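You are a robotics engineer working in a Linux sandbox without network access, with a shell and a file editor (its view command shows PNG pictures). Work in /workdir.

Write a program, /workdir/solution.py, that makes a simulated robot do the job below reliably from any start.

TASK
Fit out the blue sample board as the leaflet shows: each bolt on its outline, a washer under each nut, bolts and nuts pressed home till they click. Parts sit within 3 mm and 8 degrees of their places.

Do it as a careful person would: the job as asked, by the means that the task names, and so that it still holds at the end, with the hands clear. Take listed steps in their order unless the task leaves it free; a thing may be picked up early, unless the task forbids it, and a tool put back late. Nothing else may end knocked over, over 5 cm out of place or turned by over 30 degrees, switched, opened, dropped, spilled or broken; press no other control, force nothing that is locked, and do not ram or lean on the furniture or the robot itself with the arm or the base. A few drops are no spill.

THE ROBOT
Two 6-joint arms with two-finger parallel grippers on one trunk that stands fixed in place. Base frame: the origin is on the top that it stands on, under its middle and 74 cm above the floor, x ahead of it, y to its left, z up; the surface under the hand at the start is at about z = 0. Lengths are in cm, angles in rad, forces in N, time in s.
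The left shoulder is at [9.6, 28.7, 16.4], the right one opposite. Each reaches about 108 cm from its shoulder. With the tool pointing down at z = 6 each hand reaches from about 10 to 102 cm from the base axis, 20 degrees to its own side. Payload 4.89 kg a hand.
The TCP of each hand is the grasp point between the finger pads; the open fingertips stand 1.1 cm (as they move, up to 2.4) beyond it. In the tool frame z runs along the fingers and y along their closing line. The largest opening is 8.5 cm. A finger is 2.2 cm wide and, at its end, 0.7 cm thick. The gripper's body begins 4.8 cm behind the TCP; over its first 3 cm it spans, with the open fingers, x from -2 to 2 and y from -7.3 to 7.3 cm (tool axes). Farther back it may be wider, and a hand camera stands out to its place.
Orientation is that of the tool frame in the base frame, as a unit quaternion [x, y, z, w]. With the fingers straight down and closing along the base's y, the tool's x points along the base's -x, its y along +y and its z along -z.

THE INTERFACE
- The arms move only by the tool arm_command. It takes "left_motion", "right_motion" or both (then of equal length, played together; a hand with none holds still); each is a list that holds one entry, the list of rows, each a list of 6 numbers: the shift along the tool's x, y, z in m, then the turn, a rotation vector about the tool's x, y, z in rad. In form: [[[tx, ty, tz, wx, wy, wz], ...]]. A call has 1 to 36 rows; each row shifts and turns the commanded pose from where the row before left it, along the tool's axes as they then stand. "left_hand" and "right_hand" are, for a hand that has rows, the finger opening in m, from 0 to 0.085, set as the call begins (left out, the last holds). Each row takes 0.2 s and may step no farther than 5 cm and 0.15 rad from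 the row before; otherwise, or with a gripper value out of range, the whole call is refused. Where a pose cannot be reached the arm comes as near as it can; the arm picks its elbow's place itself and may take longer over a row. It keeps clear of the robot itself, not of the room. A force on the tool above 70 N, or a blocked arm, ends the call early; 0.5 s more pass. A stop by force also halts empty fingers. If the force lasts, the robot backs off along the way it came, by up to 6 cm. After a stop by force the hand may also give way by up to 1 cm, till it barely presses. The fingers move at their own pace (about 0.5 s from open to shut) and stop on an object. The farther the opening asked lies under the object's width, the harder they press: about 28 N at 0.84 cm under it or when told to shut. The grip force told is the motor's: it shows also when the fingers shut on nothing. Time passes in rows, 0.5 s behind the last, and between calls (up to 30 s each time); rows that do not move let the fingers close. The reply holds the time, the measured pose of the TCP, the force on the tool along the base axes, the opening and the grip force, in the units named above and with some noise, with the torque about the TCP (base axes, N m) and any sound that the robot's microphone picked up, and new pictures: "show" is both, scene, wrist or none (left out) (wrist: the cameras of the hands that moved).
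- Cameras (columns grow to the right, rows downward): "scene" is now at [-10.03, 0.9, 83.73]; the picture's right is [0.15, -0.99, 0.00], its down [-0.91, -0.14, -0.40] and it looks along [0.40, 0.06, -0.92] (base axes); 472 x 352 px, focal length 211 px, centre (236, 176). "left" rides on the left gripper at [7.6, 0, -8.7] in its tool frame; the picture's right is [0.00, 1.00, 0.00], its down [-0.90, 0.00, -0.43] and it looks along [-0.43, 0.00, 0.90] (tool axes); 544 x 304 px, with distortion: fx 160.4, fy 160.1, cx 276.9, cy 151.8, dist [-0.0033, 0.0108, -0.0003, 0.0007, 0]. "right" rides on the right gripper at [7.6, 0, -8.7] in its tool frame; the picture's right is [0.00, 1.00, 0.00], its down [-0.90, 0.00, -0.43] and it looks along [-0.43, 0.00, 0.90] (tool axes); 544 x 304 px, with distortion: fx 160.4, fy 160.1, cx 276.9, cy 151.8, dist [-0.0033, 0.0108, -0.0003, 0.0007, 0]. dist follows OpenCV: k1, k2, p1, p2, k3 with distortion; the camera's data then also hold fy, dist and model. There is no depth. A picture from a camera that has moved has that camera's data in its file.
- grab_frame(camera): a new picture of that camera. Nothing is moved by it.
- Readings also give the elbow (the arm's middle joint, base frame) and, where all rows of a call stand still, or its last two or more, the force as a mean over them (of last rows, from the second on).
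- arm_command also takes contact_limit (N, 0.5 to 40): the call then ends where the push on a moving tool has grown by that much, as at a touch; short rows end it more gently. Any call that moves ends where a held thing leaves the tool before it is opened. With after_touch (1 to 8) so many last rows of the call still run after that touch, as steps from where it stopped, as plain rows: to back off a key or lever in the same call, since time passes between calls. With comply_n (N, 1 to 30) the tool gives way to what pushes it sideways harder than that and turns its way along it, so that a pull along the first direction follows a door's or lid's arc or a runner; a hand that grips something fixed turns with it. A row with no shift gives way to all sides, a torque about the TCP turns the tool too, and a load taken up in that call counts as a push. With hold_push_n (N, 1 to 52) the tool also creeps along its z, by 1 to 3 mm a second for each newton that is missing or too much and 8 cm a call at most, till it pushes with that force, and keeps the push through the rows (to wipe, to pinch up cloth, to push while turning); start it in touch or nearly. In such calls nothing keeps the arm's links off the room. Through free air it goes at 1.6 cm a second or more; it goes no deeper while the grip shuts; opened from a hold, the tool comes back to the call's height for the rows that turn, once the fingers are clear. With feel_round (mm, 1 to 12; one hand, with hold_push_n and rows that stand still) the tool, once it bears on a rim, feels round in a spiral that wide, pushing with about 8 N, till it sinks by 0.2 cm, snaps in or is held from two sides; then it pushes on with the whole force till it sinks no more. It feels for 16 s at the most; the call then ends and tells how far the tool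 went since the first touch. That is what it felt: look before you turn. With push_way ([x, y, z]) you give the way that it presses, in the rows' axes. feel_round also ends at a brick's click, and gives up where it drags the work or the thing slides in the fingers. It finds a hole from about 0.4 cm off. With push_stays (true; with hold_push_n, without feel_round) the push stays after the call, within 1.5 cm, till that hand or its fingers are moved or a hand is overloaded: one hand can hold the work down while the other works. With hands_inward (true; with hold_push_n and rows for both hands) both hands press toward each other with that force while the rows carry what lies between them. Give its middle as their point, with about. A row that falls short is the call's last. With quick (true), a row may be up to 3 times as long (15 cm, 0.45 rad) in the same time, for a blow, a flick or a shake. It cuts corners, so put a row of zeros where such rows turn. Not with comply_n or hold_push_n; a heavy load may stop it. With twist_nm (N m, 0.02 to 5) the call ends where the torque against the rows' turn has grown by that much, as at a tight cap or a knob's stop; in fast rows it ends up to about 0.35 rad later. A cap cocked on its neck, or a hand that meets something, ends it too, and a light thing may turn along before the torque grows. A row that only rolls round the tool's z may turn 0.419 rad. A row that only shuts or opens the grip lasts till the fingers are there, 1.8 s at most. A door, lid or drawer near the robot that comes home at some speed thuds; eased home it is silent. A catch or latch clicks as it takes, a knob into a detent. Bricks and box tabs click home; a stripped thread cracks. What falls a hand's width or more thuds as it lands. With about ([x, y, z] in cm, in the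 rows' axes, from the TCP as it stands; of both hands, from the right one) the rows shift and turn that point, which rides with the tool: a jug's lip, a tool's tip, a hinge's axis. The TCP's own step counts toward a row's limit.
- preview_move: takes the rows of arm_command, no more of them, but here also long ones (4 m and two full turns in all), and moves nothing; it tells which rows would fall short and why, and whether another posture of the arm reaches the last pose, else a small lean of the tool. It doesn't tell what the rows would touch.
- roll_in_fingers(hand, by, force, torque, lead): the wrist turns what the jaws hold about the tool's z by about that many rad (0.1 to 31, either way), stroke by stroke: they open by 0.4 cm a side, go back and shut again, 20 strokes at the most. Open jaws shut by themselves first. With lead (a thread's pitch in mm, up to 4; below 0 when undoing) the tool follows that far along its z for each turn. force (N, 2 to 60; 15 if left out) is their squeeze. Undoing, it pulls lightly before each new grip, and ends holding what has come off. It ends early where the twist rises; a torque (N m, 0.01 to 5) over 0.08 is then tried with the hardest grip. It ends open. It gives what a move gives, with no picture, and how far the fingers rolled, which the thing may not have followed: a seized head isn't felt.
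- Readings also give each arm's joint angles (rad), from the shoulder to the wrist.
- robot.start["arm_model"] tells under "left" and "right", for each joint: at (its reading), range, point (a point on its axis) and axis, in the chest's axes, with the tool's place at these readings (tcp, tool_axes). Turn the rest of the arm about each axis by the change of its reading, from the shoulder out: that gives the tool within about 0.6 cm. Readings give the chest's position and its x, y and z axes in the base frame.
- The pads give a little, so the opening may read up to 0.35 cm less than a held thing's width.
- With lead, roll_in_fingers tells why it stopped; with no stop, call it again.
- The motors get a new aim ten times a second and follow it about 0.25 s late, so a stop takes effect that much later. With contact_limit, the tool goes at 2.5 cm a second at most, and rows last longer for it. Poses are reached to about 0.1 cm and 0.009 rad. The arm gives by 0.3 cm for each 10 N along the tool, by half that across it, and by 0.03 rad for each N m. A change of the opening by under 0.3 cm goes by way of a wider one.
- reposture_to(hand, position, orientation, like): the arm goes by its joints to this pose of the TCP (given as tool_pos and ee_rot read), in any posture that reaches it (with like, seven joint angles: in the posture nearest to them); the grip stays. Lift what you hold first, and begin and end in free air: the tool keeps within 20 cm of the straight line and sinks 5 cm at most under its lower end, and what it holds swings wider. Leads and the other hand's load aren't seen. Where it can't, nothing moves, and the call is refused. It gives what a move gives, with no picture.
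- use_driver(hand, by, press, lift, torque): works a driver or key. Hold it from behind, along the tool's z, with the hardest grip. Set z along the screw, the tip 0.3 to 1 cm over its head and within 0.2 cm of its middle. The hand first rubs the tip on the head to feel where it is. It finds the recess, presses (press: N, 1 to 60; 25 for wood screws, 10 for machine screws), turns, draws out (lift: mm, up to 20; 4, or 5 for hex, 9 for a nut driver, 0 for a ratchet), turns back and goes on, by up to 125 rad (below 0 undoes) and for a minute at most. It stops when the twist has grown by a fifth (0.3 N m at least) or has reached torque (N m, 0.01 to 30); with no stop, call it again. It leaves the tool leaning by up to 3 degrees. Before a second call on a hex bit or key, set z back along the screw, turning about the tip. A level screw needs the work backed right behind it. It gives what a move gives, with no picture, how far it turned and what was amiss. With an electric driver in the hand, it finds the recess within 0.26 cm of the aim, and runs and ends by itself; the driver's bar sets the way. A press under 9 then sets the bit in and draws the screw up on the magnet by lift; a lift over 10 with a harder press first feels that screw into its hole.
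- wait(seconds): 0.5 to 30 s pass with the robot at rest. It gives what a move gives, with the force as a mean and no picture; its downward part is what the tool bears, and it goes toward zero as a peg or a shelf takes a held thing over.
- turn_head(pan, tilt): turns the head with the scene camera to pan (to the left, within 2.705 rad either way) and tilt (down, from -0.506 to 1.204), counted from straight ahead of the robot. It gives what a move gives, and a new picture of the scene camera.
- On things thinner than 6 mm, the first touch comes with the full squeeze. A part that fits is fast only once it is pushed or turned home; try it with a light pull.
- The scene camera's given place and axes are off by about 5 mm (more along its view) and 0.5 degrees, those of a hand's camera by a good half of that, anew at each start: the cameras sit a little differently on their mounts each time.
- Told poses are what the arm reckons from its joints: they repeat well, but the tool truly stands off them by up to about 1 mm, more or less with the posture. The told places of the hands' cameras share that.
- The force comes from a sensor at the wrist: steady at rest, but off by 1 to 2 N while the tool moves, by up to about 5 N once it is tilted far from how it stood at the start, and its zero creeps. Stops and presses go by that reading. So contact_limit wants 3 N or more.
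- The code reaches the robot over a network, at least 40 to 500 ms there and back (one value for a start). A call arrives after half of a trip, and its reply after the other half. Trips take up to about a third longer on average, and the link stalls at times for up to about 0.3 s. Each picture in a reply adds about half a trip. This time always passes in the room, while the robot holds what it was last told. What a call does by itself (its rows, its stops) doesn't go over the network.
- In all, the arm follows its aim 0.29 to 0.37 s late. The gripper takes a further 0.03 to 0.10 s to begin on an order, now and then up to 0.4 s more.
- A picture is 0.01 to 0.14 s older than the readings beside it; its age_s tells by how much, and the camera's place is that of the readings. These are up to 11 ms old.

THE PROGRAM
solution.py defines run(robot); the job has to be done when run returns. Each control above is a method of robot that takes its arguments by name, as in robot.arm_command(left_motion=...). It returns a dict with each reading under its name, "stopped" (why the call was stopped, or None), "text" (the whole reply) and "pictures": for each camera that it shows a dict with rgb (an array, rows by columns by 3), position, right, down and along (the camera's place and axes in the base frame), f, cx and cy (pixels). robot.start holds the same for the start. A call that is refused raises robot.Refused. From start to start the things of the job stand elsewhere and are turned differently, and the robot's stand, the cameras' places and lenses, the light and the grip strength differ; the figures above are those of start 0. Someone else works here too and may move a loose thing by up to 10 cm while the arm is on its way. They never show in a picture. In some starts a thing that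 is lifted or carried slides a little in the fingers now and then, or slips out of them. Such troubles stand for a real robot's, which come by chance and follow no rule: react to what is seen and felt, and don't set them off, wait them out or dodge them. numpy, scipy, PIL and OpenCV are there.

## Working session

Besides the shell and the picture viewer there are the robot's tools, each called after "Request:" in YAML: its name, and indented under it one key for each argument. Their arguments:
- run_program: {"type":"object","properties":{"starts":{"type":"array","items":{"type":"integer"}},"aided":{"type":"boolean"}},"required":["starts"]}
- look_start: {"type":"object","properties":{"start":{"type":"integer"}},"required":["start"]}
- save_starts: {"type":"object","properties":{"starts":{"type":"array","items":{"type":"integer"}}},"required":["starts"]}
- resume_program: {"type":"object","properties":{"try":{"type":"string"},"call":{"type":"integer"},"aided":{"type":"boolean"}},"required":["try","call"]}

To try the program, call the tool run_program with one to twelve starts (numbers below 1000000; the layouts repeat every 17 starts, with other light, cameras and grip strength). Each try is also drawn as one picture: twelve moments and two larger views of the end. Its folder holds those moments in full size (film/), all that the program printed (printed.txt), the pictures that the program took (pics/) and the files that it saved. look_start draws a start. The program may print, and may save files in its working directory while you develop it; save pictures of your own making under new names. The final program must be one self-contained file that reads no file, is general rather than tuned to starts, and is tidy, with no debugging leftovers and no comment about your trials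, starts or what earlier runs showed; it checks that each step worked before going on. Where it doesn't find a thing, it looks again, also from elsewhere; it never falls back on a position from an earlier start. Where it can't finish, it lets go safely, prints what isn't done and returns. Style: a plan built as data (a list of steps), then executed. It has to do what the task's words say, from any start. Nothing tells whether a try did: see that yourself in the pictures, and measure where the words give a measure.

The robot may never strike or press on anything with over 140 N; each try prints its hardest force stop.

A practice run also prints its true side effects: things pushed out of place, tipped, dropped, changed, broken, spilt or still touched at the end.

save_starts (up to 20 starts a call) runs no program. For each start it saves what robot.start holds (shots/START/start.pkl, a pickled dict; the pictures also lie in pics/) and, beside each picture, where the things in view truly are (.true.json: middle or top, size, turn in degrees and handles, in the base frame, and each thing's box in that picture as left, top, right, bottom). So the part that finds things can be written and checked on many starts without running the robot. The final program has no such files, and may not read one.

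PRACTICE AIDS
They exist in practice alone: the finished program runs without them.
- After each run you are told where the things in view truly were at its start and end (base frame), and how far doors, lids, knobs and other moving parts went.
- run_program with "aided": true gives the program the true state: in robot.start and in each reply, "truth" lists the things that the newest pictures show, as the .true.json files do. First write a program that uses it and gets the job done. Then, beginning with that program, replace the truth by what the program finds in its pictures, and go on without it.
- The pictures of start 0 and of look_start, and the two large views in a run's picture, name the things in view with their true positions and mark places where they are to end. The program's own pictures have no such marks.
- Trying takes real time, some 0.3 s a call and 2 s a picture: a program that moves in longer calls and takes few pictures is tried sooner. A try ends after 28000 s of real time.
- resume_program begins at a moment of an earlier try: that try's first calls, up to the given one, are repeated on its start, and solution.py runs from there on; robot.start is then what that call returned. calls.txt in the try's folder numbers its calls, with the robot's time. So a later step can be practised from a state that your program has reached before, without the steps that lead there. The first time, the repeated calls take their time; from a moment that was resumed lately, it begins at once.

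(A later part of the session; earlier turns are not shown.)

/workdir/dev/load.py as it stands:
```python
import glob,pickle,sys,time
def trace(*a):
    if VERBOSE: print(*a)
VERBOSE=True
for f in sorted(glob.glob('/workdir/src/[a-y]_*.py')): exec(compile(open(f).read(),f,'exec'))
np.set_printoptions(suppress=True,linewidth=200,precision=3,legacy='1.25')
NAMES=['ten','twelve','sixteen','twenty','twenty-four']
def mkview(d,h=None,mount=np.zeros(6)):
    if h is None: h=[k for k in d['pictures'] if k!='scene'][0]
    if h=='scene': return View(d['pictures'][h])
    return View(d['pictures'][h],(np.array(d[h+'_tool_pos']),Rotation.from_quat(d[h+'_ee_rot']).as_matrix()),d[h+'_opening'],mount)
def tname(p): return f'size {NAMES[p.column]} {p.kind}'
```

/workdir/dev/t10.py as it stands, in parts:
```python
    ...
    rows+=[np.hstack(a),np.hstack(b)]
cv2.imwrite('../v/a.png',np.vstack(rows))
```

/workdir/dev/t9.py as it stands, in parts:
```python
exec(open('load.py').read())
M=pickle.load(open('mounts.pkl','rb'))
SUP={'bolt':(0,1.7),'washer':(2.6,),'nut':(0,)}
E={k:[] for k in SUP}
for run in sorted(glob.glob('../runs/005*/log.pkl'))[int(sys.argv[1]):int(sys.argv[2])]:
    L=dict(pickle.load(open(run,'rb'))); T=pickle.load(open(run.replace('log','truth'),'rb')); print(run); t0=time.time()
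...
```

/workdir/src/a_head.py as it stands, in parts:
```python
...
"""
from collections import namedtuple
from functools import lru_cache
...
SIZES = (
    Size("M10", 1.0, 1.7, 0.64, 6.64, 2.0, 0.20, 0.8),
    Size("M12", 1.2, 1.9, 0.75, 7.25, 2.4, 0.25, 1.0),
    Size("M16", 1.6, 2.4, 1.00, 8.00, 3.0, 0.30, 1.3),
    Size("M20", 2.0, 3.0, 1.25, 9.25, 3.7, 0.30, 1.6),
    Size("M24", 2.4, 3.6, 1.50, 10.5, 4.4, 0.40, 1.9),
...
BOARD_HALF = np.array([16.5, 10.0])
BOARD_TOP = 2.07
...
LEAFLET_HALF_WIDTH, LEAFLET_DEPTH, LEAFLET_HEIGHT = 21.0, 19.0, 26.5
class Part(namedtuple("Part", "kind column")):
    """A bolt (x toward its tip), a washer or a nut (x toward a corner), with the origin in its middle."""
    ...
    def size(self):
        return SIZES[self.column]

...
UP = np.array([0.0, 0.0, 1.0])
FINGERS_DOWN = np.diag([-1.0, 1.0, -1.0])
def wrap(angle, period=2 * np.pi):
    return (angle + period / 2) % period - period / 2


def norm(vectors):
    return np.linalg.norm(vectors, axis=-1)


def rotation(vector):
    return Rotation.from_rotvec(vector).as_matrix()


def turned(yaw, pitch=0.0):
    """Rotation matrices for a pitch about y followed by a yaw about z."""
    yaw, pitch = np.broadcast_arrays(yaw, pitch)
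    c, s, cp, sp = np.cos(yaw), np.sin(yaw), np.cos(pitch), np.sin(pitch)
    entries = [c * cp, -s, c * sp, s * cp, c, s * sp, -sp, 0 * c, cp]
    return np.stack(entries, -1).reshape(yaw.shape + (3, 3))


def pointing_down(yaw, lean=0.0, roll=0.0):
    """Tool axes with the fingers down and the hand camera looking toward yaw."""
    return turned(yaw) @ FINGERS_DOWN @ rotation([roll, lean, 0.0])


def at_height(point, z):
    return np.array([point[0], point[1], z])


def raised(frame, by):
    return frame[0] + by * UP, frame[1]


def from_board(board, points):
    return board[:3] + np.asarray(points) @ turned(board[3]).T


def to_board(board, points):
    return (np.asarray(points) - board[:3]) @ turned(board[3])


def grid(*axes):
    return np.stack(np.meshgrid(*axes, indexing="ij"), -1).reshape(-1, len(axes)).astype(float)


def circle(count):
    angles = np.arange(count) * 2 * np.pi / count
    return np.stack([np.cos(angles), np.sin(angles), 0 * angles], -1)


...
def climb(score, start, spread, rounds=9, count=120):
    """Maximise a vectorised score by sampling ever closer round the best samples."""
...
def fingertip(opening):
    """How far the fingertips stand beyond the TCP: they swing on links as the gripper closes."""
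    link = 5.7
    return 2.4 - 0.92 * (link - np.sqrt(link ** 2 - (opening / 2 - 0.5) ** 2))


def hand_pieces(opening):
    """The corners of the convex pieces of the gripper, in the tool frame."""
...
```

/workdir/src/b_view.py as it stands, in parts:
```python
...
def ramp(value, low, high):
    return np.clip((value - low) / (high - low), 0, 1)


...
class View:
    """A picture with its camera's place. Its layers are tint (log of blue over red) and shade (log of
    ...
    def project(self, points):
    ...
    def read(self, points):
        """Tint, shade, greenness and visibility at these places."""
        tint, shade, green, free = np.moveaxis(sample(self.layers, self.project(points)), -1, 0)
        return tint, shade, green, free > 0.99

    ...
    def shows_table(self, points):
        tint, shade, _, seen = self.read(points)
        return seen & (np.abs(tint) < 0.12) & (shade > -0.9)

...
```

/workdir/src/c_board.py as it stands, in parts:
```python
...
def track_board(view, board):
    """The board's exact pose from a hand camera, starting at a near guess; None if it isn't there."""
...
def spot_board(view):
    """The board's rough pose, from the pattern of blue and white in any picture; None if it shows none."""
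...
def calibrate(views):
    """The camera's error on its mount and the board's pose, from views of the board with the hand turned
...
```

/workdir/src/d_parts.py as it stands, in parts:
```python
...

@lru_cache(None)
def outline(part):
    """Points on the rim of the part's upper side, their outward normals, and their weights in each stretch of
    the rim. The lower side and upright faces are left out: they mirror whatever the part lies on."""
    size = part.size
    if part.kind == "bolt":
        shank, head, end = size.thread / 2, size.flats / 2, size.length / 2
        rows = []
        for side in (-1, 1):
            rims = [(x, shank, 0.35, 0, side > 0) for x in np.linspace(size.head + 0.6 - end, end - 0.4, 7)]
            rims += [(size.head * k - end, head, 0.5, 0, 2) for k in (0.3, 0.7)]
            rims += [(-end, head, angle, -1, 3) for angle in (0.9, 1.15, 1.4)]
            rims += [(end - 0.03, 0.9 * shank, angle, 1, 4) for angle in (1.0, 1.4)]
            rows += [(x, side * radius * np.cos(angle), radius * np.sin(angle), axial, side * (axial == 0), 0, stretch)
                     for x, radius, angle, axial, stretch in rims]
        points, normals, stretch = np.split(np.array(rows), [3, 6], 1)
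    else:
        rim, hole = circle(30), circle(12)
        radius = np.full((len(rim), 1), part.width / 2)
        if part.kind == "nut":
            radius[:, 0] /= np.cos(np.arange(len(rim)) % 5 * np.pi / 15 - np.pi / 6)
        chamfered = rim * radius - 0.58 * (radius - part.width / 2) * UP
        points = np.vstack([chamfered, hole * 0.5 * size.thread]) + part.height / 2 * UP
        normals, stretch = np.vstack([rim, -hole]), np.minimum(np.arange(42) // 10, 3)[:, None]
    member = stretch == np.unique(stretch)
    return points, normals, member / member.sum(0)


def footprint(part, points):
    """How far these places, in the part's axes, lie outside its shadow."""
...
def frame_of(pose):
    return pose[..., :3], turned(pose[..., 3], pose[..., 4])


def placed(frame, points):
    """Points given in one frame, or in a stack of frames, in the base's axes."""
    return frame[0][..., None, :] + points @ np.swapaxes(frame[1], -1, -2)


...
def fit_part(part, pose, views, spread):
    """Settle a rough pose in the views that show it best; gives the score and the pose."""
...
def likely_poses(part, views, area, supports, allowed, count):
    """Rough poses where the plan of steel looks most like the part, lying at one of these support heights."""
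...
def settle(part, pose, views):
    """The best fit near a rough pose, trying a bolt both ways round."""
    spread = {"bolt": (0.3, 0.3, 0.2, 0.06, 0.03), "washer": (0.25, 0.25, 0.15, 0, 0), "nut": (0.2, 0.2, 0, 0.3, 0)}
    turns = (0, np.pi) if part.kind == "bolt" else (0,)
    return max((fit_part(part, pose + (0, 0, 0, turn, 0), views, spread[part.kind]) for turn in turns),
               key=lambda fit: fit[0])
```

```bash
cd /workdir && cat >> src/d_parts.py <<'E'
def find_leaflet(view):
    """The pose (x, y, yaw) of the front edge of the leaflet, a bright sheet that leans back."""
    slope = np.array([LEAFLET_DEPTH, 0, LEAFLET_HEIGHT])
    across, up = np.array([0, LEAFLET_HALF_WIDTH, 0]), slope / norm(slope)
    edges = [(k * across + end * slope, (2 * end - 1) * up) for end in (0, 1) for k in np.linspace(-0.9, 0.9, 9)]
    edges += [(k * slope + side * across, (0, side, 0)) for side in (-1, 1) for k in np.linspace(0.05, 0.95, 8)]
    points, normals = np.moveaxis(np.array(edges, float), 1, 0)

    def score(poses):
        frames = poses * (1, 1, 0), turned(poses[:, 2])
        inner, outer = (view.read(placed(frames, points + side * 0.8 * normals))[1] for side in (-1, 1))
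        return (np.tanh((inner - outer) / 0.2) * ramp(inner, -0.3, 0.05)).mean(1)

    poses = grid(np.arange(30, 66), np.arange(-30, 35), np.arange(-0.28, 0.29, 0.07))
    return climb(score, poses[score(poses).argmax()], (0.5, 0.5, 0.03))


E
cat > src/e_arm.py <<'E'
# ---------------------------------------------------------------- moving an arm

WIDE_OPEN = 8.5
TRAVEL_Z = 11.5
PARK_Z = 36.0
ARM_OFFSET = 13.33
STIFFNESS = np.array([67.0, 67.0, 33.0])


class Setback(Exception):
    """A step did not work, and is to be begun again."""


class Arm:
    def __init__(self, robot, side):
        self.robot, self.side = robot, side
        self.sign = 1 if side == "left" else -1
        self.base = np.array([6.0, 42.0 * self.sign])
        self.mount = np.zeros(6)
        self.clicked = False
        self._note(robot.start)

    def _note(self, reply):
        self.position = np.array(reply[f"{self.side}_tool_pos"], float)
        self.axes = Rotation.from_quat(reply[f"{self.side}_ee_rot"]).as_matrix()
        self.force = np.array(reply[f"{self.side}_force"], float)
        self.opening = reply[f"{self.side}_opening"]
        for sound in re.findall(r"snap|click|pop", " ".join(re.findall(r"heard:.*", reply.get("text", "")))):
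            self.clicked = sound != "pop"

    @property
    def frame(self):
        return self.position, self.axes

    def polar(self, frame):
        """A frame as the arm's azimuth, reach and height, and the hand's spin, lean and roll."""
        offset = frame[0][:2] - self.base
        reach = np.sqrt(max(offset @ offset - ARM_OFFSET ** 2, 1.0))
        azimuth = np.arctan2(offset[1], offset[0]) + self.sign * np.arctan2(ARM_OFFSET, reach)
        yaw = 2 * np.arctan2(*Rotation.from_matrix(frame[1] @ FINGERS_DOWN).as_quat()[2:])
        roll, lean, _ = turn_between(pointing_down(yaw), frame[1])
        return np.array([azimuth, reach, frame[0][2], wrap(yaw - azimuth), lean, roll])

    def from_polar(self, azimuth, reach, z, spin=0.0, lean=0.0, roll=0.0):
        position = at_height(self.base, z) + turned(azimuth) @ (reach, -self.sign * ARM_OFFSET, 0)
        return position, pointing_down(azimuth + spin, lean, roll)

    def swing(self, start, goal):
        """Frames on a way round the arm's own base, on which the wrist doesn't wind up."""
        first = self.polar(start)
        change = self.polar(goal) - first
        count = int(max(abs(change[0]) / 0.25, abs(change[3]) / 0.8)) + 1
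        return [self.from_polar(*(first + change * k / count)) for k in range(1, count)] + [goal]

    def route(self, start, goal):
        """Frames on a way up, across and down, which gives the camera post between the arms a wide berth."""
        ends = [(at_height(position, max(position[2], TRAVEL_Z)), axes) for position, axes in (start, goal)]
        if norm(ends[0][0] - ends[1][0]) < 10 and norm(turn_between(start[1], goal[1])) < 0.7:
            return ends + [goal]
        clear = [(np.maximum(position, (20, -np.inf, 0)) if abs(position[1]) < 34 else position, axes)
                 for position, axes in ends]
        return [ends[0], clear[0]] + self.swing(*clear) + [ends[1], goal]

    def _rows(self, frames, step, turn):
        rows, (position, axes) = [], self.frame
        for target, target_axes in frames:
            shift, spin = target - position, turn_between(axes, target_axes)
            count = int(np.ceil(max(norm(shift) / step, norm(spin) / turn) - 1e-6))
            for _ in range(count):
                rows.append(np.append(shift @ axes / count / 100, spin / count).tolist())
                axes = axes @ rotation(spin / count)
            position = target
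        return rows

    def reaches(self, frames):
        reply = self.robot.preview_move(**{f"{self.side}_motion": [self._rows(frames, 100, 2.0)[:36] or [[0.0] * 6]]})
        return "would fall short" not in reply["text"]

    def move(self, *frames, opening=None, step=4.5, rest=0, **options):
        """Go through these frames, then rest for so many rows; gives the last reply."""
        rows = self._rows(frames, step, 0.145) + [[0.0] * 6] * rest or [[0.0] * 6]
        show = options.pop("show", "none")
        if opening is not None:
            options[f"{self.side}_hand"] = float(min(opening, WIDE_OPEN)) / 100
        while True:
            options[f"{self.side}_motion"], rows = [rows[:36]], rows[36:]
            reply = self.robot.arm_command(show="none" if rows else show, **options)
            self._note(reply)
            if reply["stopped"] or not rows:
                return reply

    def go(self, *frames, **options):
        """A move that has to arrive."""
        reply = self.move(*frames, **options)
        if reply["stopped"]:
            raise Setback(f"the {self.side} arm was stopped")
        if frames and (norm(self.position - frames[-1][0]) > 0.8 or norm(turn_between(self.axes, frames[-1][1])) > 0.1):
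            raise Setback(f"the {self.side} arm fell short")
        return reply

    def look(self, *frames, **options):
        picture = self.go(*frames, rest=2, show="wrist", **options)["pictures"][self.side]
        return View(picture, self.frame, self.opening, self.mount)

    def shift(self, by, **options):
        return self.move((self.position + by, self.axes), **options)

    def home_in(self, frame):
        for _ in range(3):
            self.go(frame, step=1.0, rest=1)
            if norm((self.position - frame[0])[:2]) < 0.03:
                break

    def park(self):
        above = at_height(self.position, PARK_Z), self.axes
        parked = self.from_polar(2.2 * self.sign, 36, PARK_Z)
        if norm(self.position - parked[0]) < 2:
            return
        if self.position[0] < 20:
            self.go(*self.route(self.frame, self.ready()))
        else:
            self.go(above, *self.swing(above, self.ready()))
        self.go(*self.swing(self.frame, parked))

    def ready(self):
        return self.from_polar(0.2 * self.sign, 34, PARK_Z)


E
cat > src/f_grasp.py <<'E'
# ---------------------------------------------------------------- choosing a grasp

# hold is the part's frame in the tool's axes; slack is how far short of its frame the grasp still holds.
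Grasp = namedtuple("Grasp", "frame opening hold slack cost")
CAMERA_BODY = grid([5, 10], [-2.5, 2.5], [-12, -7])


def clear_of_leaflet(frame, opening, leaflet):
    """Whether the hand keeps off the leaflet and whatever stands behind it."""
    points = placed(frame, np.vstack(hand_pieces(opening) + [CAMERA_BODY]))
    depth, across, z = ((points - at_height(leaflet, 0)) @ turned(leaflet[2])).T
    over_face = (z * LEAFLET_DEPTH - depth * LEAFLET_HEIGHT) / np.hypot(LEAFLET_DEPTH, LEAFLET_HEIGHT)
    gaps = np.minimum(np.maximum(over_face, np.abs(across) - LEAFLET_HALF_WIDTH), LEAFLET_DEPTH - depth)
    return bool(np.all(gaps > np.minimum(0.4 * z - 0.8, 1.2)))


def crowding(frame, opening, views):
    """The share of the room that the fingers need through which no view shows bare table."""
    y, z = opening / 2, fingertip(opening)
    points = placed(frame, np.array([(x, side * (y + out), z - up) for x in (-1.2, 0, 1.2) for side in (-1, 1)
                                     for out, up in ((0.2, 0.2), (0.9, 0.2), (1.5, 1.8), (3.0, 4.5))]))
    return 1 - np.any([view.shows_table(points) for view in views], 0).mean()


def grasps(part, pose):
    """Ways to take the part: as deep in the fingers as the table, and later the board, allow."""
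    size, (centre, axes) = part.size, frame_of(pose)
    leans, rolls, shifts, margins = (0, 0.2, -0.2, 0.4, -0.4, 0.6, -0.6), (0,), (0,), (1.1, 0.5)
    if part.kind == "bolt":
        turns, deepest, least = (0, np.pi), min(part.seat[2] - 0.3, 1.1), 0.25
        rolls, shifts = (0, 0.25, -0.25), np.array([0, -1, 1]) * (size.length - size.head - 5.7) / 2
    elif part.kind == "washer":
        turns, deepest, least = np.arange(12) * np.pi / 6, part.height / 2 + 0.35, -0.05
    else:
        turns, deepest, least = np.arange(6) * np.pi / 3, part.height / 2 - 0.15, 0.25 - part.height / 2
    middle = -0.03 * size.length if part.kind == "bolt" else 0.0
    for turn, lean, roll, shift, margin in product(turns, leans, rolls, shifts, margins):
        opening, relative = part.width + margin, pointing_down(turn, lean)
        tool = axes @ rotation([roll, 0, 0]) @ relative
        corner = 1.1 * abs(tool[2, 0]) + (opening / 2 + 0.7) * abs(tool[2, 1])
        depth = min((centre[2] - 0.1 - corner) / -tool[2, 2], (deepest - 1.1 * abs(np.sin(lean))) / np.cos(lean))
        slack = depth + 0.5 * abs(lean) - least
        if slack >= 0:
            beyond = fingertip(part.width) - depth
            position = centre + (middle + shift) * axes[:, 0] - beyond * tool[:, 2]
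            hold = beyond * UP - (middle + shift) * relative[0], relative.T
            cost = 5 * abs(lean) + 5 * abs(roll) + 0.4 * (shift != 0) - 0.6 * margin
            yield Grasp((position, tool), opening, hold, slack, cost)


def seat_turns(part):
    """The turns about the upright in which the part may be set, those first that keep the fingers off the bolts."""
    return (0,) if part.kind == "bolt" else np.radians([0, 180, 60, -60, 120, -120])


def seat_frame(part, board, hold, turn):
    """Where the tool is when the part that it holds sits in its place."""
    axes = turned(board[3] + np.pi / 2 + turn) @ hold[1].T
    return from_board(board, part.seat) - axes @ hold[0], axes


E
cat > src/g_job.py <<'E'
# ---------------------------------------------------------------- the job

TABLE = ((-3, 63), (-56, 69))
SUPPORTS = {"bolt": (0.0, 1.7), "washer": (2.6, 0.0), "nut": (0.0,)}
GOOD_FIT = 0.45


def hover(frame):
    return at_height(frame[0], TRAVEL_Z), frame[1]


class Job:
    def __init__(self, robot):
        self.robot = robot
        self.arms = {side: Arm(robot, side) for side in ("left", "right")}
        self.arm = None
        self.board = self.leaflet = self.overview = None
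        self.views = []
        self.emptied = []
        self.ruled_out = []
        self.blocked = []
        self.fitted = set()

    def use(self, arm):
        """Bring this arm over the table, and the other one out of its way."""
        if arm is not self.arm:
            if self.arm:
                self.arm.park()
            self.arm = arm
            arm.go(*arm.swing(arm.frame, arm.ready()), opening=WIDE_OPEN)
        return arm

    def allows(self, frame, opening):
        """A quick test of a frame against the arm's range and the leaflet."""
        azimuth, reach, _, spin = self.arm.polar((frame[0] - 20 * frame[1][:, 2], frame[1]))[:4]
        return 8 < reach < 85 and abs(spin) < 2.95 and clear_of_leaflet(frame, opening, self.leaflet)

    def look_from(self, frame, opening=WIDE_OPEN):
        """A view from this frame; None if the hand can't go there."""
        way = self.arm.route(self.arm.frame, frame)
        if clear_of_leaflet(frame, opening or self.arm.opening, self.leaflet) and self.arm.reaches(way):
            return self.arm.look(*way, opening=opening)
        return None

    # ------------------------------------------------------------ getting to know the table

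    def look_over_table(self):
        self.park()
        self.overview = View(self.robot.turn_head(pan=0.0, tilt=1.15)["pictures"]["scene"])
        self.leaflet, self.board = find_leaflet(self.overview), spot_board(self.overview)
        trace('   leaflet', self.leaflet, 'board', self.board)  #dev
        if self.board is None:
            raise Setback("the board is not in sight")

    def calibrate_camera(self, side):
        arm = self.use(self.arms[side])
        x, y = np.clip(self.board[0], 25, self.leaflet[0] - 8), self.board[1]
        azimuth = arm.polar((np.array([x, y, 0]), FINGERS_DOWN))[0]
        stations = ((5, -2.3), (-5, -0.8), (5, 0.8), (-5, 2.3))
        views = [self.look_from((np.array([x, y + aside, TRAVEL_Z]), pointing_down(azimuth + spin)))
                 for aside, spin in stations]
        views = [view for view in views if view]
        result = calibrate(views) if len(views) > 2 else None
        if result is None:
            self.look_over_table()
            raise Setback("the views of the board don't agree")
        arm.mount, self.board = result
        self.views += views
        keep('mount', side, arm.mount)  #dev

    def survey(self, side):
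        arm = self.use(self.arms[side])
        stations = ((12, 14, 12, -2.8, 0), (27, 36, 16, 0, 0.4), (42, 50, 16, 0, 0.2), (44, 24, 16, 0, 0))
        for x, y, z, yaw, lean in stations:
            view = self.look_from((np.array([x, arm.sign * y, z], float), pointing_down(arm.sign * yaw, lean)))
            if view:
                self.views.append(view)

    # ------------------------------------------------------------ finding a part

    def may_lie_at(self, part, pose):
        if (np.abs(to_board(self.board, pose[:3])[:2]) - BOARD_HALF).max() < 0:
            return False
        depth, across, _ = (pose[:3] - self.leaflet) @ turned(self.leaflet[2])
        return (norm(pose[:2]) > 4.5 and all(norm(pose[:2] - arm.base) > 7.5 for arm in self.arms.values())
                and depth < (0.5 if abs(across) < LEAFLET_HALF_WIDTH - 0.5 else LEAFLET_DEPTH)
                and all(norm(pose[:2] - spot[:2]) > 1 for other, spot in self.ruled_out if other == part))

    def search(self, part, views, area, emptied=()):
        """The likeliest pose of the part in these views, or None; a place where another size fits better counts less."""
        def allowed(pose):
            return self.may_lie_at(part, pose) and all(
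                footprint(other, (pose[:3] - spot[:3]) @ turned(spot[3])) > 0.4 for other, spot in emptied)

        fits = [settle(part, pose, views) for pose in likely_poses(part, views, area, SUPPORTS[part.kind], allowed, 6)]
        rivals = [Part(part.kind, part.column + step) for step in (-1, 1) if 0 <= part.column + step < len(SIZES)]
        best, found = 0.0, None
        for score, pose in sorted(fits, key=lambda fit: -fit[0]):
            if score > max(best, GOOD_FIT - 0.05):
                rival = max((settle(other, pose, views)[0] for other in rivals if other not in self.fitted), default=0)
                trace(f'      candidate {score:.2f} rival {rival:.2f}', pose)  #dev
                score -= 2 * max(rival - score, 0)
                if score > best:
                    best, found = score, pose
        return found

    def locate(self, part):
        """A rough pose from the views at hand, or else from new ones."""
        for side in (None, self.arm.side, "left" if self.arm.side == "right" else "right"):
            if side == self.arm.side:
                self.views, self.emptied, self.ruled_out = [], [], []
            if side:
                self.survey(side)
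            pose = self.search(part, self.views, TABLE, self.emptied) if self.views else None
            if pose is not None:
                return pose
        raise Setback("it is not in sight")

    def choose_grasp(self, part, pose, views):
        """The best grasp with which the arm at work can both take the part and set it, and its turn on the board."""
        arm, options = self.arm, []
        for grasp in grasps(part, pose):
            if self.allows(grasp.frame, grasp.opening):
                repeats = sum(norm(grasp.frame[0] - other.frame[0]) < 0.3 and grasp.opening >= other.opening
                              and norm(turn_between(grasp.frame[1], other.frame[1])) < 0.15 for other in self.blocked)
                near = norm((arm.position - pose[:3])[:2]) < 12
                turning = norm(turn_between(arm.axes, grasp.frame[1])) if near else abs(arm.polar(grasp.frame)[3])
                options.append((grasp.cost + 4 * crowding(grasp.frame, grasp.opening, views) + 0.2 * turning
                                + 3 * repeats, grasp))
        out_of_reach = []
        for cost, grasp in sorted(options, key=lambda option: option[0]):
            if any(np.allclose(grasp.frame[1], axes) for axes in out_of_reach):
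                continue
            way = arm.route(arm.frame, grasp.frame)
            if arm.reaches(way) and self.choose_turn(part, grasp.hold) is not None:
                trace('      grasp', round(cost, 2), arm.polar(grasp.frame), grasp.opening, grasp.hold[0], len(out_of_reach))  #dev
                return grasp
            out_of_reach.append(grasp.frame[1])
        return None

    def choose_turn(self, part, hold):
        arm = self.arm
        frames = {turn: seat_frame(part, self.board, hold, turn) for turn in seat_turns(part)}
        for turn in sorted(frames, key=lambda turn: 5 * abs(np.sin(turn)) + abs(arm.polar(frames[turn])[3])):
            if self.allows(frames[turn], part.width + 1) and arm.reaches(arm.route(arm.frame, frames[turn])):
                return turn
        return None

    def approach(self, part, pose):
        """Bring a hand over the part and look at it closely; gives its pose and the views."""
        for arm in sorted(self.arms.values(), key=lambda arm: norm(pose[:2] - arm.base) - 25 * (arm is self.arm)):
            self.use(arm)
            grasp = self.choose_grasp(part, pose, self.views)
            if grasp:
                break
        else:
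            self.ruled_out.append((part, pose))
            raise Setback("neither hand reaches it")
        position, axes = hover(grasp.frame)
        asides = (self.look_from((at_height(position + axes @ aside, TRAVEL_Z), axes))
                  for aside in ((-6, 3, 0), (-6, -3, 0), (0, 6, 0), (0, -6, 0), (5, 0, 0)))
        views = [next(filter(None, asides), None), self.look_from((position, axes), grasp.opening + 1)]
        views = [view for view in views if view]
        for reach in (2, 14):
            found = self.search(part, views, [(value - reach, value + reach) for value in pose[:2]]) if views else None
            if found is not None:
                return found, views
        self.ruled_out.append((part, pose))
        raise Setback("it isn't where it was seen")

    # ------------------------------------------------------------ taking and setting a part

    def pick(self, part):
        """Take the part; gives its frame in the tool's axes."""
        pose = self.locate(part)
        for _ in range(3):
            guess, (pose, views) = pose, self.approach(part, pose)
            if norm(pose[:2] - guess[:2]) < 2.5:
                break
        arm, grasp = self.arm, self.choose_grasp(part, pose, views)
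        if grasp is None:
            raise Setback("there is no room to take it")
        standoff = part.height + 1.3
        views.append(arm.look(*arm.route(arm.frame, raised(grasp.frame, standoff)), opening=grasp.opening + 0.6))
        keep('pick', part, pose, len(views))  #dev
        _, exact = fit_part(part, pose, views, 0.4 * np.array(SPREADS[part.kind]))
        score = fit_part(part, exact, views[-1:], (0.03, 0.03, 0, 0, 0))[0]
        trace(f'      exact {score:.2f}', exact, truth_error(part, exact))  #dev
        if score < GOOD_FIT - 0.1:
            raise Setback("it has moved")
        grasp = min((other for other in grasps(part, exact) if other.opening == grasp.opening), key=lambda other:
                    norm(other.hold[0] - grasp.hold[0]) + 5 * norm(turn_between(other.frame[1], grasp.frame[1])))
        arm.go(raised(grasp.frame, standoff - 0.5), opening=grasp.opening)
        arm.home_in(raised(grasp.frame, standoff - 0.8))
        if arm.move(grasp.frame, step=0.3, contact_limit=5)["stopped"]:
            arm.shift(0.05 * UP)
        miss = arm.position - grasp.frame[0]
        if miss[2] > grasp.slack + 0.1 or norm(miss[:2]) > 0.4:
            self.blocked.append(grasp)
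            raise Setback("the fingers don't get down beside it")
        hold = grasp.hold[0] - miss @ arm.axes * (1, 0, 1), grasp.hold[1]
        arm.look(opening=0.0)
        arm.move(rest=2)
        keep('grip', part, hold)  #dev
        trace('      grip', arm.opening, 'miss', miss, 'F', arm.force)  #dev
        if not self.holds(part):
            self.ruled_out.append((part, exact))
            raise Setback(f"the fingers closed to {arm.opening} cm")
        self.emptied += [(part, exact), (part, guess)]
        return hold

    def holds(self, part):
        return -0.14 < self.arm.opening - part.width < 0.08

    def find_board(self, view):
        """Bring the board's pose up to date: it is loose, and may have been moved."""
        board = track_board(view, self.board)
        if board is None:
            high = self.arm.look(raised(hover(self.arm.frame), 5))
            guess = spot_board(high)
            board = None if guess is None else track_board(high, guess)
        if board is None:
            raise Setback("the board is not in sight")
        self.board = board

    def place(self, part, hold):
        arm = self.arm
        turn = self.choose_turn(part, hold)
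        if turn is None:
            raise Setback("its place is out of reach")
        standoff = part.size.thread + 0.9 if part.kind == "bolt" else part.size.washer_high + part.size.nut_high + 1.0
        self.find_board(arm.look(*arm.route(arm.frame, hover(seat_frame(part, self.board, hold, turn)))))
        keep('hover', part, hold, self.board)  #dev
        seat = seat_frame(part, self.board, hold, turn)
        self.find_board(arm.look(hover(seat), raised(seat, standoff), step=2.0))
        keep('over', part, hold, self.board)  #dev
        seat = seat_frame(part, self.board, hold, turn)
        arm.home_in(raised(seat, standoff - 0.3))
        trace('      over', truth_seat(part), 'F', arm.force)  #dev
        free, arm.clicked = arm.force, False
        arm.move(raised(seat, -0.2), step=0.15, contact_limit=4)
        trace('      in', arm.position - seat[0], 'F', arm.force - free)  #dev
        allowance = 0.45 if part.kind == "washer" else 0.0
        if part.kind != "bolt" and arm.position[2] - seat[0][2] > allowance + 0.35:
            arm.move(rest=3, hold_push_n=8, feel_round=5, push_way=(-UP @ arm.axes).tolist())
            trace('      felt', arm.position - seat[0], 'F', arm.force - free)  #dev
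        if part.kind != "washer":
            self.press(free)
        if not self.holds(part) or arm.position[2] - seat[0][2] > allowance + 0.5:
            raise Setback("it didn't go home")
        arm.move(opening=part.width + 0.7, rest=3)
        arm.look(hover(arm.frame))
        keep('done', part, self.board)  #dev
        trace('      done', arm.clicked, truth_seat(part))  #dev

    def press(self, free):
        """Push down step by step, giving way sideways, till the part clicks; then ease off without pulling."""
        arm = self.arm
        for _ in range(14):
            load = arm.force - free
            trace('      press', arm.position, load, arm.clicked)  #dev
            if arm.clicked or load[2] > 30:
                break
            arm.shift(np.append(np.clip(0.7 * load[:2] / STIFFNESS[:2], -0.1, 0.1), -0.15), rest=2)
        arm.shift(0.7 * (arm.force - free - 6 * UP) / STIFFNESS, rest=2)
        trace('      eased', arm.force - free, arm.clicked)  #dev

    def fit(self, part):
        self.place(part, self.pick(part))
        self.fitted.add(part)

    def let_go(self):
        """Open the hand where it is and lift it clear."""
        arm = self.arm
        if arm and arm.position[2] < TRAVEL_Z - 0.5:
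            arm.move(opening=arm.opening + 0.7, rest=3)
            arm.move(hover(arm.frame))

    def park(self):
        for arm in self.arms.values():
            arm.park()
        self.arm = None


# ---------------------------------------------------------------- the plan

Step = namedtuple("Step", "title action arguments")
PLAN = [
    Step("look over the table", Job.look_over_table, ()),
    Step("calibrate the right camera", Job.calibrate_camera, ("right",)),
    Step("survey the right side", Job.survey, ("right",)),
    Step("calibrate the left camera", Job.calibrate_camera, ("left",)),
    Step("survey the left side", Job.survey, ("left",)),
    *(Step(f"fit the {Part(kind, column)}", Job.fit, (Part(kind, column),))
      for kind in ("bolt", "washer", "nut") for column in reversed(range(len(SIZES)))),
    Step("move the hands clear", Job.park, ()),
]
ATTEMPTS = 3


def run(robot):
    job = Job(robot)
    for step in PLAN:
        trace(step.title)  #dev
        for _ in range(ATTEMPTS):
            try:
                step.action(job, *step.arguments)
                break
            except Setback as setback:
                print(f"{step.title}: {setback}")
                job.let_go()
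        else:
            print(f"Not done: {step.title}")
E
python3 - <<'E'
p='/workdir/src/a_head.py'; s=open(p).read()
s=s.replace('from collections import','import re\nfrom collections import')
s=s.replace('''def turned(yaw''','''def turn_between(axes, other):
    """The rotation vector, in the first axes, that takes them to the other."""
    return Rotation.from_matrix(axes.T @ other).as_rotvec()


def turned(yaw''')
open(p,'w').write(s)
p='/workdir/src/d_parts.py'; s=open(p).read()
s=s.replace('''    spread = {"bolt": (0.3, 0.3, 0.2, 0.06, 0.03), "washer": (0.25, 0.25, 0.15, 0, 0), "nut": (0.2, 0.2, 0, 0.3, 0)}
''','').replace('spread[part.kind]','SPREADS[part.kind]')
s=s.replace('''@lru_cache(None)
def outline(''','''SPREADS = {"bolt": (0.3, 0.3, 0.2, 0.06, 0.03), "washer": (0.25, 0.25, 0.15, 0, 0), "nut": (0.2, 0.2, 0, 0.3, 0)}


@lru_cache(None)
def outline(''')
s=s.replace('(x, shank, 0.35, 0, side > 0)','(x, 0.93 * shank, 0.15, 0, side > 0)')
open(p,'w').write(s)
E
cat > dev/devtail.py <<'E'


# ---- dev logging
import pickle as _pk, builtins as _b, traceback as _tb
np.set_printoptions(suppress=True, linewidth=200, precision=2, legacy='1.25')
_out = None; _log = None; _TRUTH = {}; _N = [0, 0.0]
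_NAMES = ['ten', 'twelve', 'sixteen', 'twenty', 'twenty-four']
def trace(*a): _b.print(f'{_N[0]:4d}', *a, file=_out, flush=True)
def print(*a): trace('PRINT', *a); _b.print(*a)
def keep(tag, *a): _pk.dump((tag, [tuple(x) if isinstance(x, Part) else x for x in a]), _log); _log.flush()
def _true(part): return _TRUTH.get(f'size {_NAMES[part.column]} {part.kind}')
def truth_error(part, pose):
    t = _true(part)
    if not t: return ''
    per = {'bolt': 2 * np.pi, 'nut': np.pi / 3, 'washer': 1e-9}[part.kind]
    return f"TRUE err {(pose[:3] - t['centre']) @ turned(pose[3])} yaw {np.degrees(wrap(pose[3] - np.radians(t['yaw'] + 90), per)):.0f} tilt {t['tilt']}"
def truth_seat(part):
    t, b = _true(part), _TRUTH.get('blue sample board')
    if not t or not b: return ''
    return f"TRUE seat {to_board(np.array([*b['centre'][:2], BOARD_TOP, np.radians(b['yaw'])]), t['centre']) - part.seat} yaw {t['yaw'] - b['yaw']} tilt {t['tilt']}"
class _Proxy:
    def __init__(s, robot): s._r = robot; s.start = robot.start; s.Refused = robot.Refused
    def __getattr__(s, name):
        def call(**kw):
            d = getattr(s._r, name)(**kw); _N[0] += 1
            for t in d.get('truth') or []: _TRUTH[t['name']] = t
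            extra = [l[:150] for l in d['text'].split('\n') if not l.startswith(('left_', 'right_', 'chest', 'head ', 'time', 'left joints', 'right joints')) and 'changed by as much' not in l]
            if extra and (name != 'preview_move' or 'would fall' in d['text']): trace('         >', name[:7], extra)
            _pk.dump(('call', (_N[0], name, kw, dict(d))), _log); _log.flush()
            return d
        return call
_run = run
def run(robot):
    global _out, _log
    _out = open('out.txt', 'w'); _log = open('log.pkl', 'wb')
    try: _run(_Proxy(robot))
    except Exception: trace(_tb.format_exc()); raise
E
cat > dev/build.py <<'E'
import sys,glob,re
s=''.join(open(f).read() for f in sorted(glob.glob('/workdir/src/[a-y]_*.py')))
if 'final' in sys.argv: s=''.join(l for l in s.splitlines(True) if not l.rstrip().endswith('#dev'))
else:
    for extra in sys.argv[1:]: s+='\n'+open(extra).read()
    s+=open('/workdir/dev/devtail.py').read()
s=re.sub(r'\n+(# -{64} )',r'\n\n\n\1',s)
compile(s,'s','exec'); open('/workdir/solution.py','w').write(s); print(len(s.splitlines()),'lines')
E
cat >> dev/load.py <<'E'
def keep(*a): pass
def readlog(run):
    f=open(run+'/log.pkl','rb'); out=[]
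    while True:
        try: out.append(pickle.load(f))
        except Exception: return out
E
python3 dev/build.py; cd dev; cat > t11.py <<'E'
exec(open('load.py').read())
for run in sorted(glob.glob('../runs/005*/log.pkl')):
    L=dict(pickle.load(open(run,'rb'))); t=pickle.load(open(run.replace('log','truth'),'rb'))['leaflet']; a=np.radians(t['yaw']+90)
    print(find_leaflet(mkview(L['parked'],'scene')),np.array(t['centre'])-9.65*turned(a)[:,0],a)
E
python3 t11.py
```

```text
1081 lines
[47.71  14.27  -0.008] [51.75 13.   13.3 ] 0.0
[43.752  3.762 -0.018] [46.75  3.   13.3 ] 0.0
[48.775 -6.283  0.023] [51.65 -6.1  13.3 ] 0.0
[44.236  0.214  0.058] [50.474  1.073 13.3  ] -0.06981317007977318
[53.05  13.209  0.05 ] [51.75 13.   13.3 ] 0.0
[51.663  4.035  0.003] [51.75  3.   13.3 ] 0.0
[43.46  16.845  0.011] [47.551 17.332 13.3  ] 0.017453292519943295
[40.449 -0.786  0.061] [43.974 -1.173 13.3  ] 0.06981317007977318
```

```bash
cd /workdir/dev; cat > t11.py <<'E'
exec(open('load.py').read())
M=pickle.load(open('mounts.pkl','rb')); ims=[]
for run in sorted(glob.glob('../runs/005*/log.pkl'))[3:6]:
    L=dict(pickle.load(open(run,'rb'))); t=pickle.load(open(run.replace('log','truth'),'rb'))['leaflet']; a=np.radians(t['yaw']+90)
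    o=at_height(np.array(t['centre'])-9.65*turned(a)[:,0],0); row=[]
    for v in (mkview(L['parked'],'scene'),mkview(L['ls0'],None,M[run,'l'][0])):
        im=cv2.resize(v.rgb.astype(np.uint8)[...,::-1],None,fx=2,fy=2)
        for u,z in ((0,0),(19.3,0),(19.3,26.5),(12,26.5),(6,13.25),(3,6.6)):
            for y in (-21,21): cv2.circle(im,tuple((v.project(o+turned(a)@[u,y,z])*2+.5).round().astype(int)),2,(0,0,255) if u in(0,19.3) else (0,255,0),-1)
        row.append(im[60:340,300:700] if v.tool is None else im[::-1,::-1][:280,-400:])
    ims.append(np.vstack(row))
cv2.imwrite('../v/a.png',np.hstack(ims))
E
python3 t11.py
```

```text
(no output)
```

View /workdir/v/a.png

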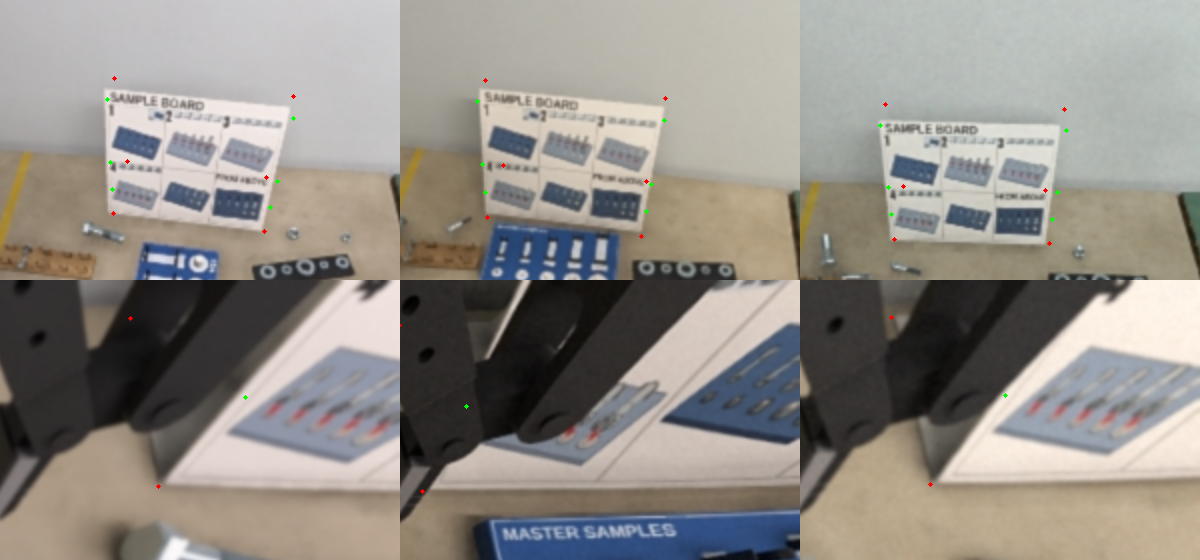

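```bash
cd /workdir; sed -i 's/^LEAFLET_HALF_WIDTH, LEAFLET_DEPTH, LEAFLET_HEIGHT = .*/LEAFLET_HALF_WIDTH, LEAFLET_DEPTH, LEAFLET_LEAN, LEAFLET_HEIGHT = 21.0, 19.0, 13.4, 26.5/' src/a_head.py; sed -i 's/np.array(\[LEAFLET_DEPTH, 0, LEAFLET_HEIGHT\])/np.array([LEAFLET_LEAN, 0, LEAFLET_HEIGHT])/' src/d_parts.py; sed -i 's/(z \* LEAFLET_DEPTH - depth \* LEAFLET_HEIGHT) \/ np.hypot(LEAFLET_DEPTH, LEAFLET_HEIGHT)/(z * LEAFLET_LEAN - depth * LEAFLET_HEIGHT) \/ np.hypot(LEAFLET_LEAN, LEAFLET_HEIGHT)/' src/f_grasp.py; cd dev; cat > t11.py <<'E'
exec(open('load.py').read())
for run in sorted(glob.glob('../runs/005*/log.pkl')):
    L=dict(pickle.load(open(run,'rb'))); t=pickle.load(open(run.replace('log','truth'),'rb'))['leaflet']; a=np.radians(t['yaw']+90)
    print(find_leaflet(mkview(L['parked'],'scene')),np.array(t['centre'])-9.65*turned(a)[:,0],a)
E
python3 t11.py; python3 build.py
```

```text
[51.744 14.111  0.   ] [51.75 13.   13.3 ] 0.0
[48.044  3.613  0.001] [46.75  3.   13.3 ] 0.0
[52.801 -5.986  0.009] [51.65 -6.1  13.3 ] 0.0
[49.83   1.994 -0.052] [50.474  1.073 13.3  ] -0.06981317007977318
[53.561 13.365  0.013] [51.75 13.   13.3 ] 0.0
[52.332  4.404 -0.029] [51.75  3.   13.3 ] 0.0
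[47.616 16.92   0.022] [47.551 17.332 13.3  ] 0.017453292519943295
[44.812 -0.873  0.055] [43.974 -1.173 13.3  ] 0.06981317007977318
1081 lines
```

Request:
run_program:
  starts: [3]
  aided: true

```text
start 3: the program ran to its end; ended at 924 s after 526 calls; force stops 0; side effects: none; picture: runs/007_start3/film.png
truly, at the start (base frame, cm): blue sample board middle [33.5, 3.0, 2.7], turned -90.0 degrees; size ten washer middle [37.9, -36.3, 2.7], turned -79.0 degrees; size twelve washer middle [36.0, -26.9, 2.7], turned -79.0 degrees; size sixteen washer middle [38.8, -41.0, 2.8], turned -79.0 degrees; size twenty washer middle [35.1, -22.1, 2.8], turned -79.0 degrees; size twenty-four washer middle [37.0, -31.6, 2.8], turned -79.0 degrees; size ten nut middle [46.9, -22.6, 0.4], turned 129.0 degrees; size ten bolt middle [35.5, 40.1, 2.3], turned -90.0 degrees; size twelve bolt middle [29.9, 21.7, 0.8], turned -96.0 degrees; size sixteen nut middle [56.4, -23.9, 0.7], turned 65.0 degrees; size sixteen bolt middle [41.1, 46.9, 1.0], turned 180.0 degrees; size twenty nut middle [15.2, -3.5, 0.8], turned -127.0 degrees; size twenty bolt middle [46.3, 30.7, 1.3], turned -88.0 degrees; size twenty-four nut middle [17.0, -18.7, 1.0], turned -112.0 degrees; leaflet middle [61.4, 3.0, 13.3], turned -90.0 degrees; washer board middle [37.0, -31.6, 1.6], turned -79.0 degrees
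truly, at the end (base frame, cm): blue sample board middle [33.4, 3.0, 2.7], turned -90.0 degrees; size ten washer middle [28.5, 15.7, 2.2], turned 100.0 degrees; size sixteen washer middle [28.4, 3.3, 2.3], turned 98.0 degrees; size twenty-four washer middle [35.9, -31.8, 2.8], turned -75.0 degrees; size ten bolt middle [35.5, 40.1, 2.3], turned -90.0 degrees; size twelve nut middle [28.4, 9.5, 2.9], turned 90.0 degrees; size twelve bolt middle [29.9, 21.7, 0.8], turned -96.0 degrees; size sixteen bolt middle [41.1, 46.9, 1.0], turned 180.0 degrees; size twenty nut middle [28.5, -2.9, 3.2], turned -150.0 degrees; size twenty bolt middle [47.5, 27.2, 1.3], turned -89.0 degrees; size twenty-four nut middle [28.5, -9.1, 3.5], turned -90.0 degrees; size twenty-four bolt middle [37.3, -9.1, 4.4], turned -90.0 degrees; short divider middle [15.5, -77.6, 3.0], turned 0.0 degrees; short divider middle [15.5, -80.8, 3.0], turned 0.0 degrees; short divider middle [15.5, -84.0, 3.0], turned 0.0 degrees; short divider middle [15.5, -87.2, 3.0], turned 0.0 degrees
fit the M20 bolt: the left arm was stopped
fit the M20 bolt: neither hand reaches it
fit the M20 bolt: it isn't where it was seen
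Not done: fit the M20 bolt
fit the M16 bolt: the fingers don't get down beside it
fit the M16 bolt: it isn't where it was seen
fit the M16 bolt: the right arm fell short
Not done: fit the M16 bolt
fit the M12 bolt: the fingers don't get down beside it
fit the M12 bolt: it has moved
fit the M12 bolt: it isn't where it was seen
Not done: fit the M12 bolt
fit the M10 bolt: it has moved
fit the M10 bolt: neither hand reaches it
fit the M10 bolt: the fingers don't get down beside it
Not done: fit the M10 bolt
fit the M24 washer: the fingers closed to 4.25 cm
fit the M24 washer: neither hand reaches it
fit the M24 washer: neither hand reaches it
Not done: fit the M24 washer
```

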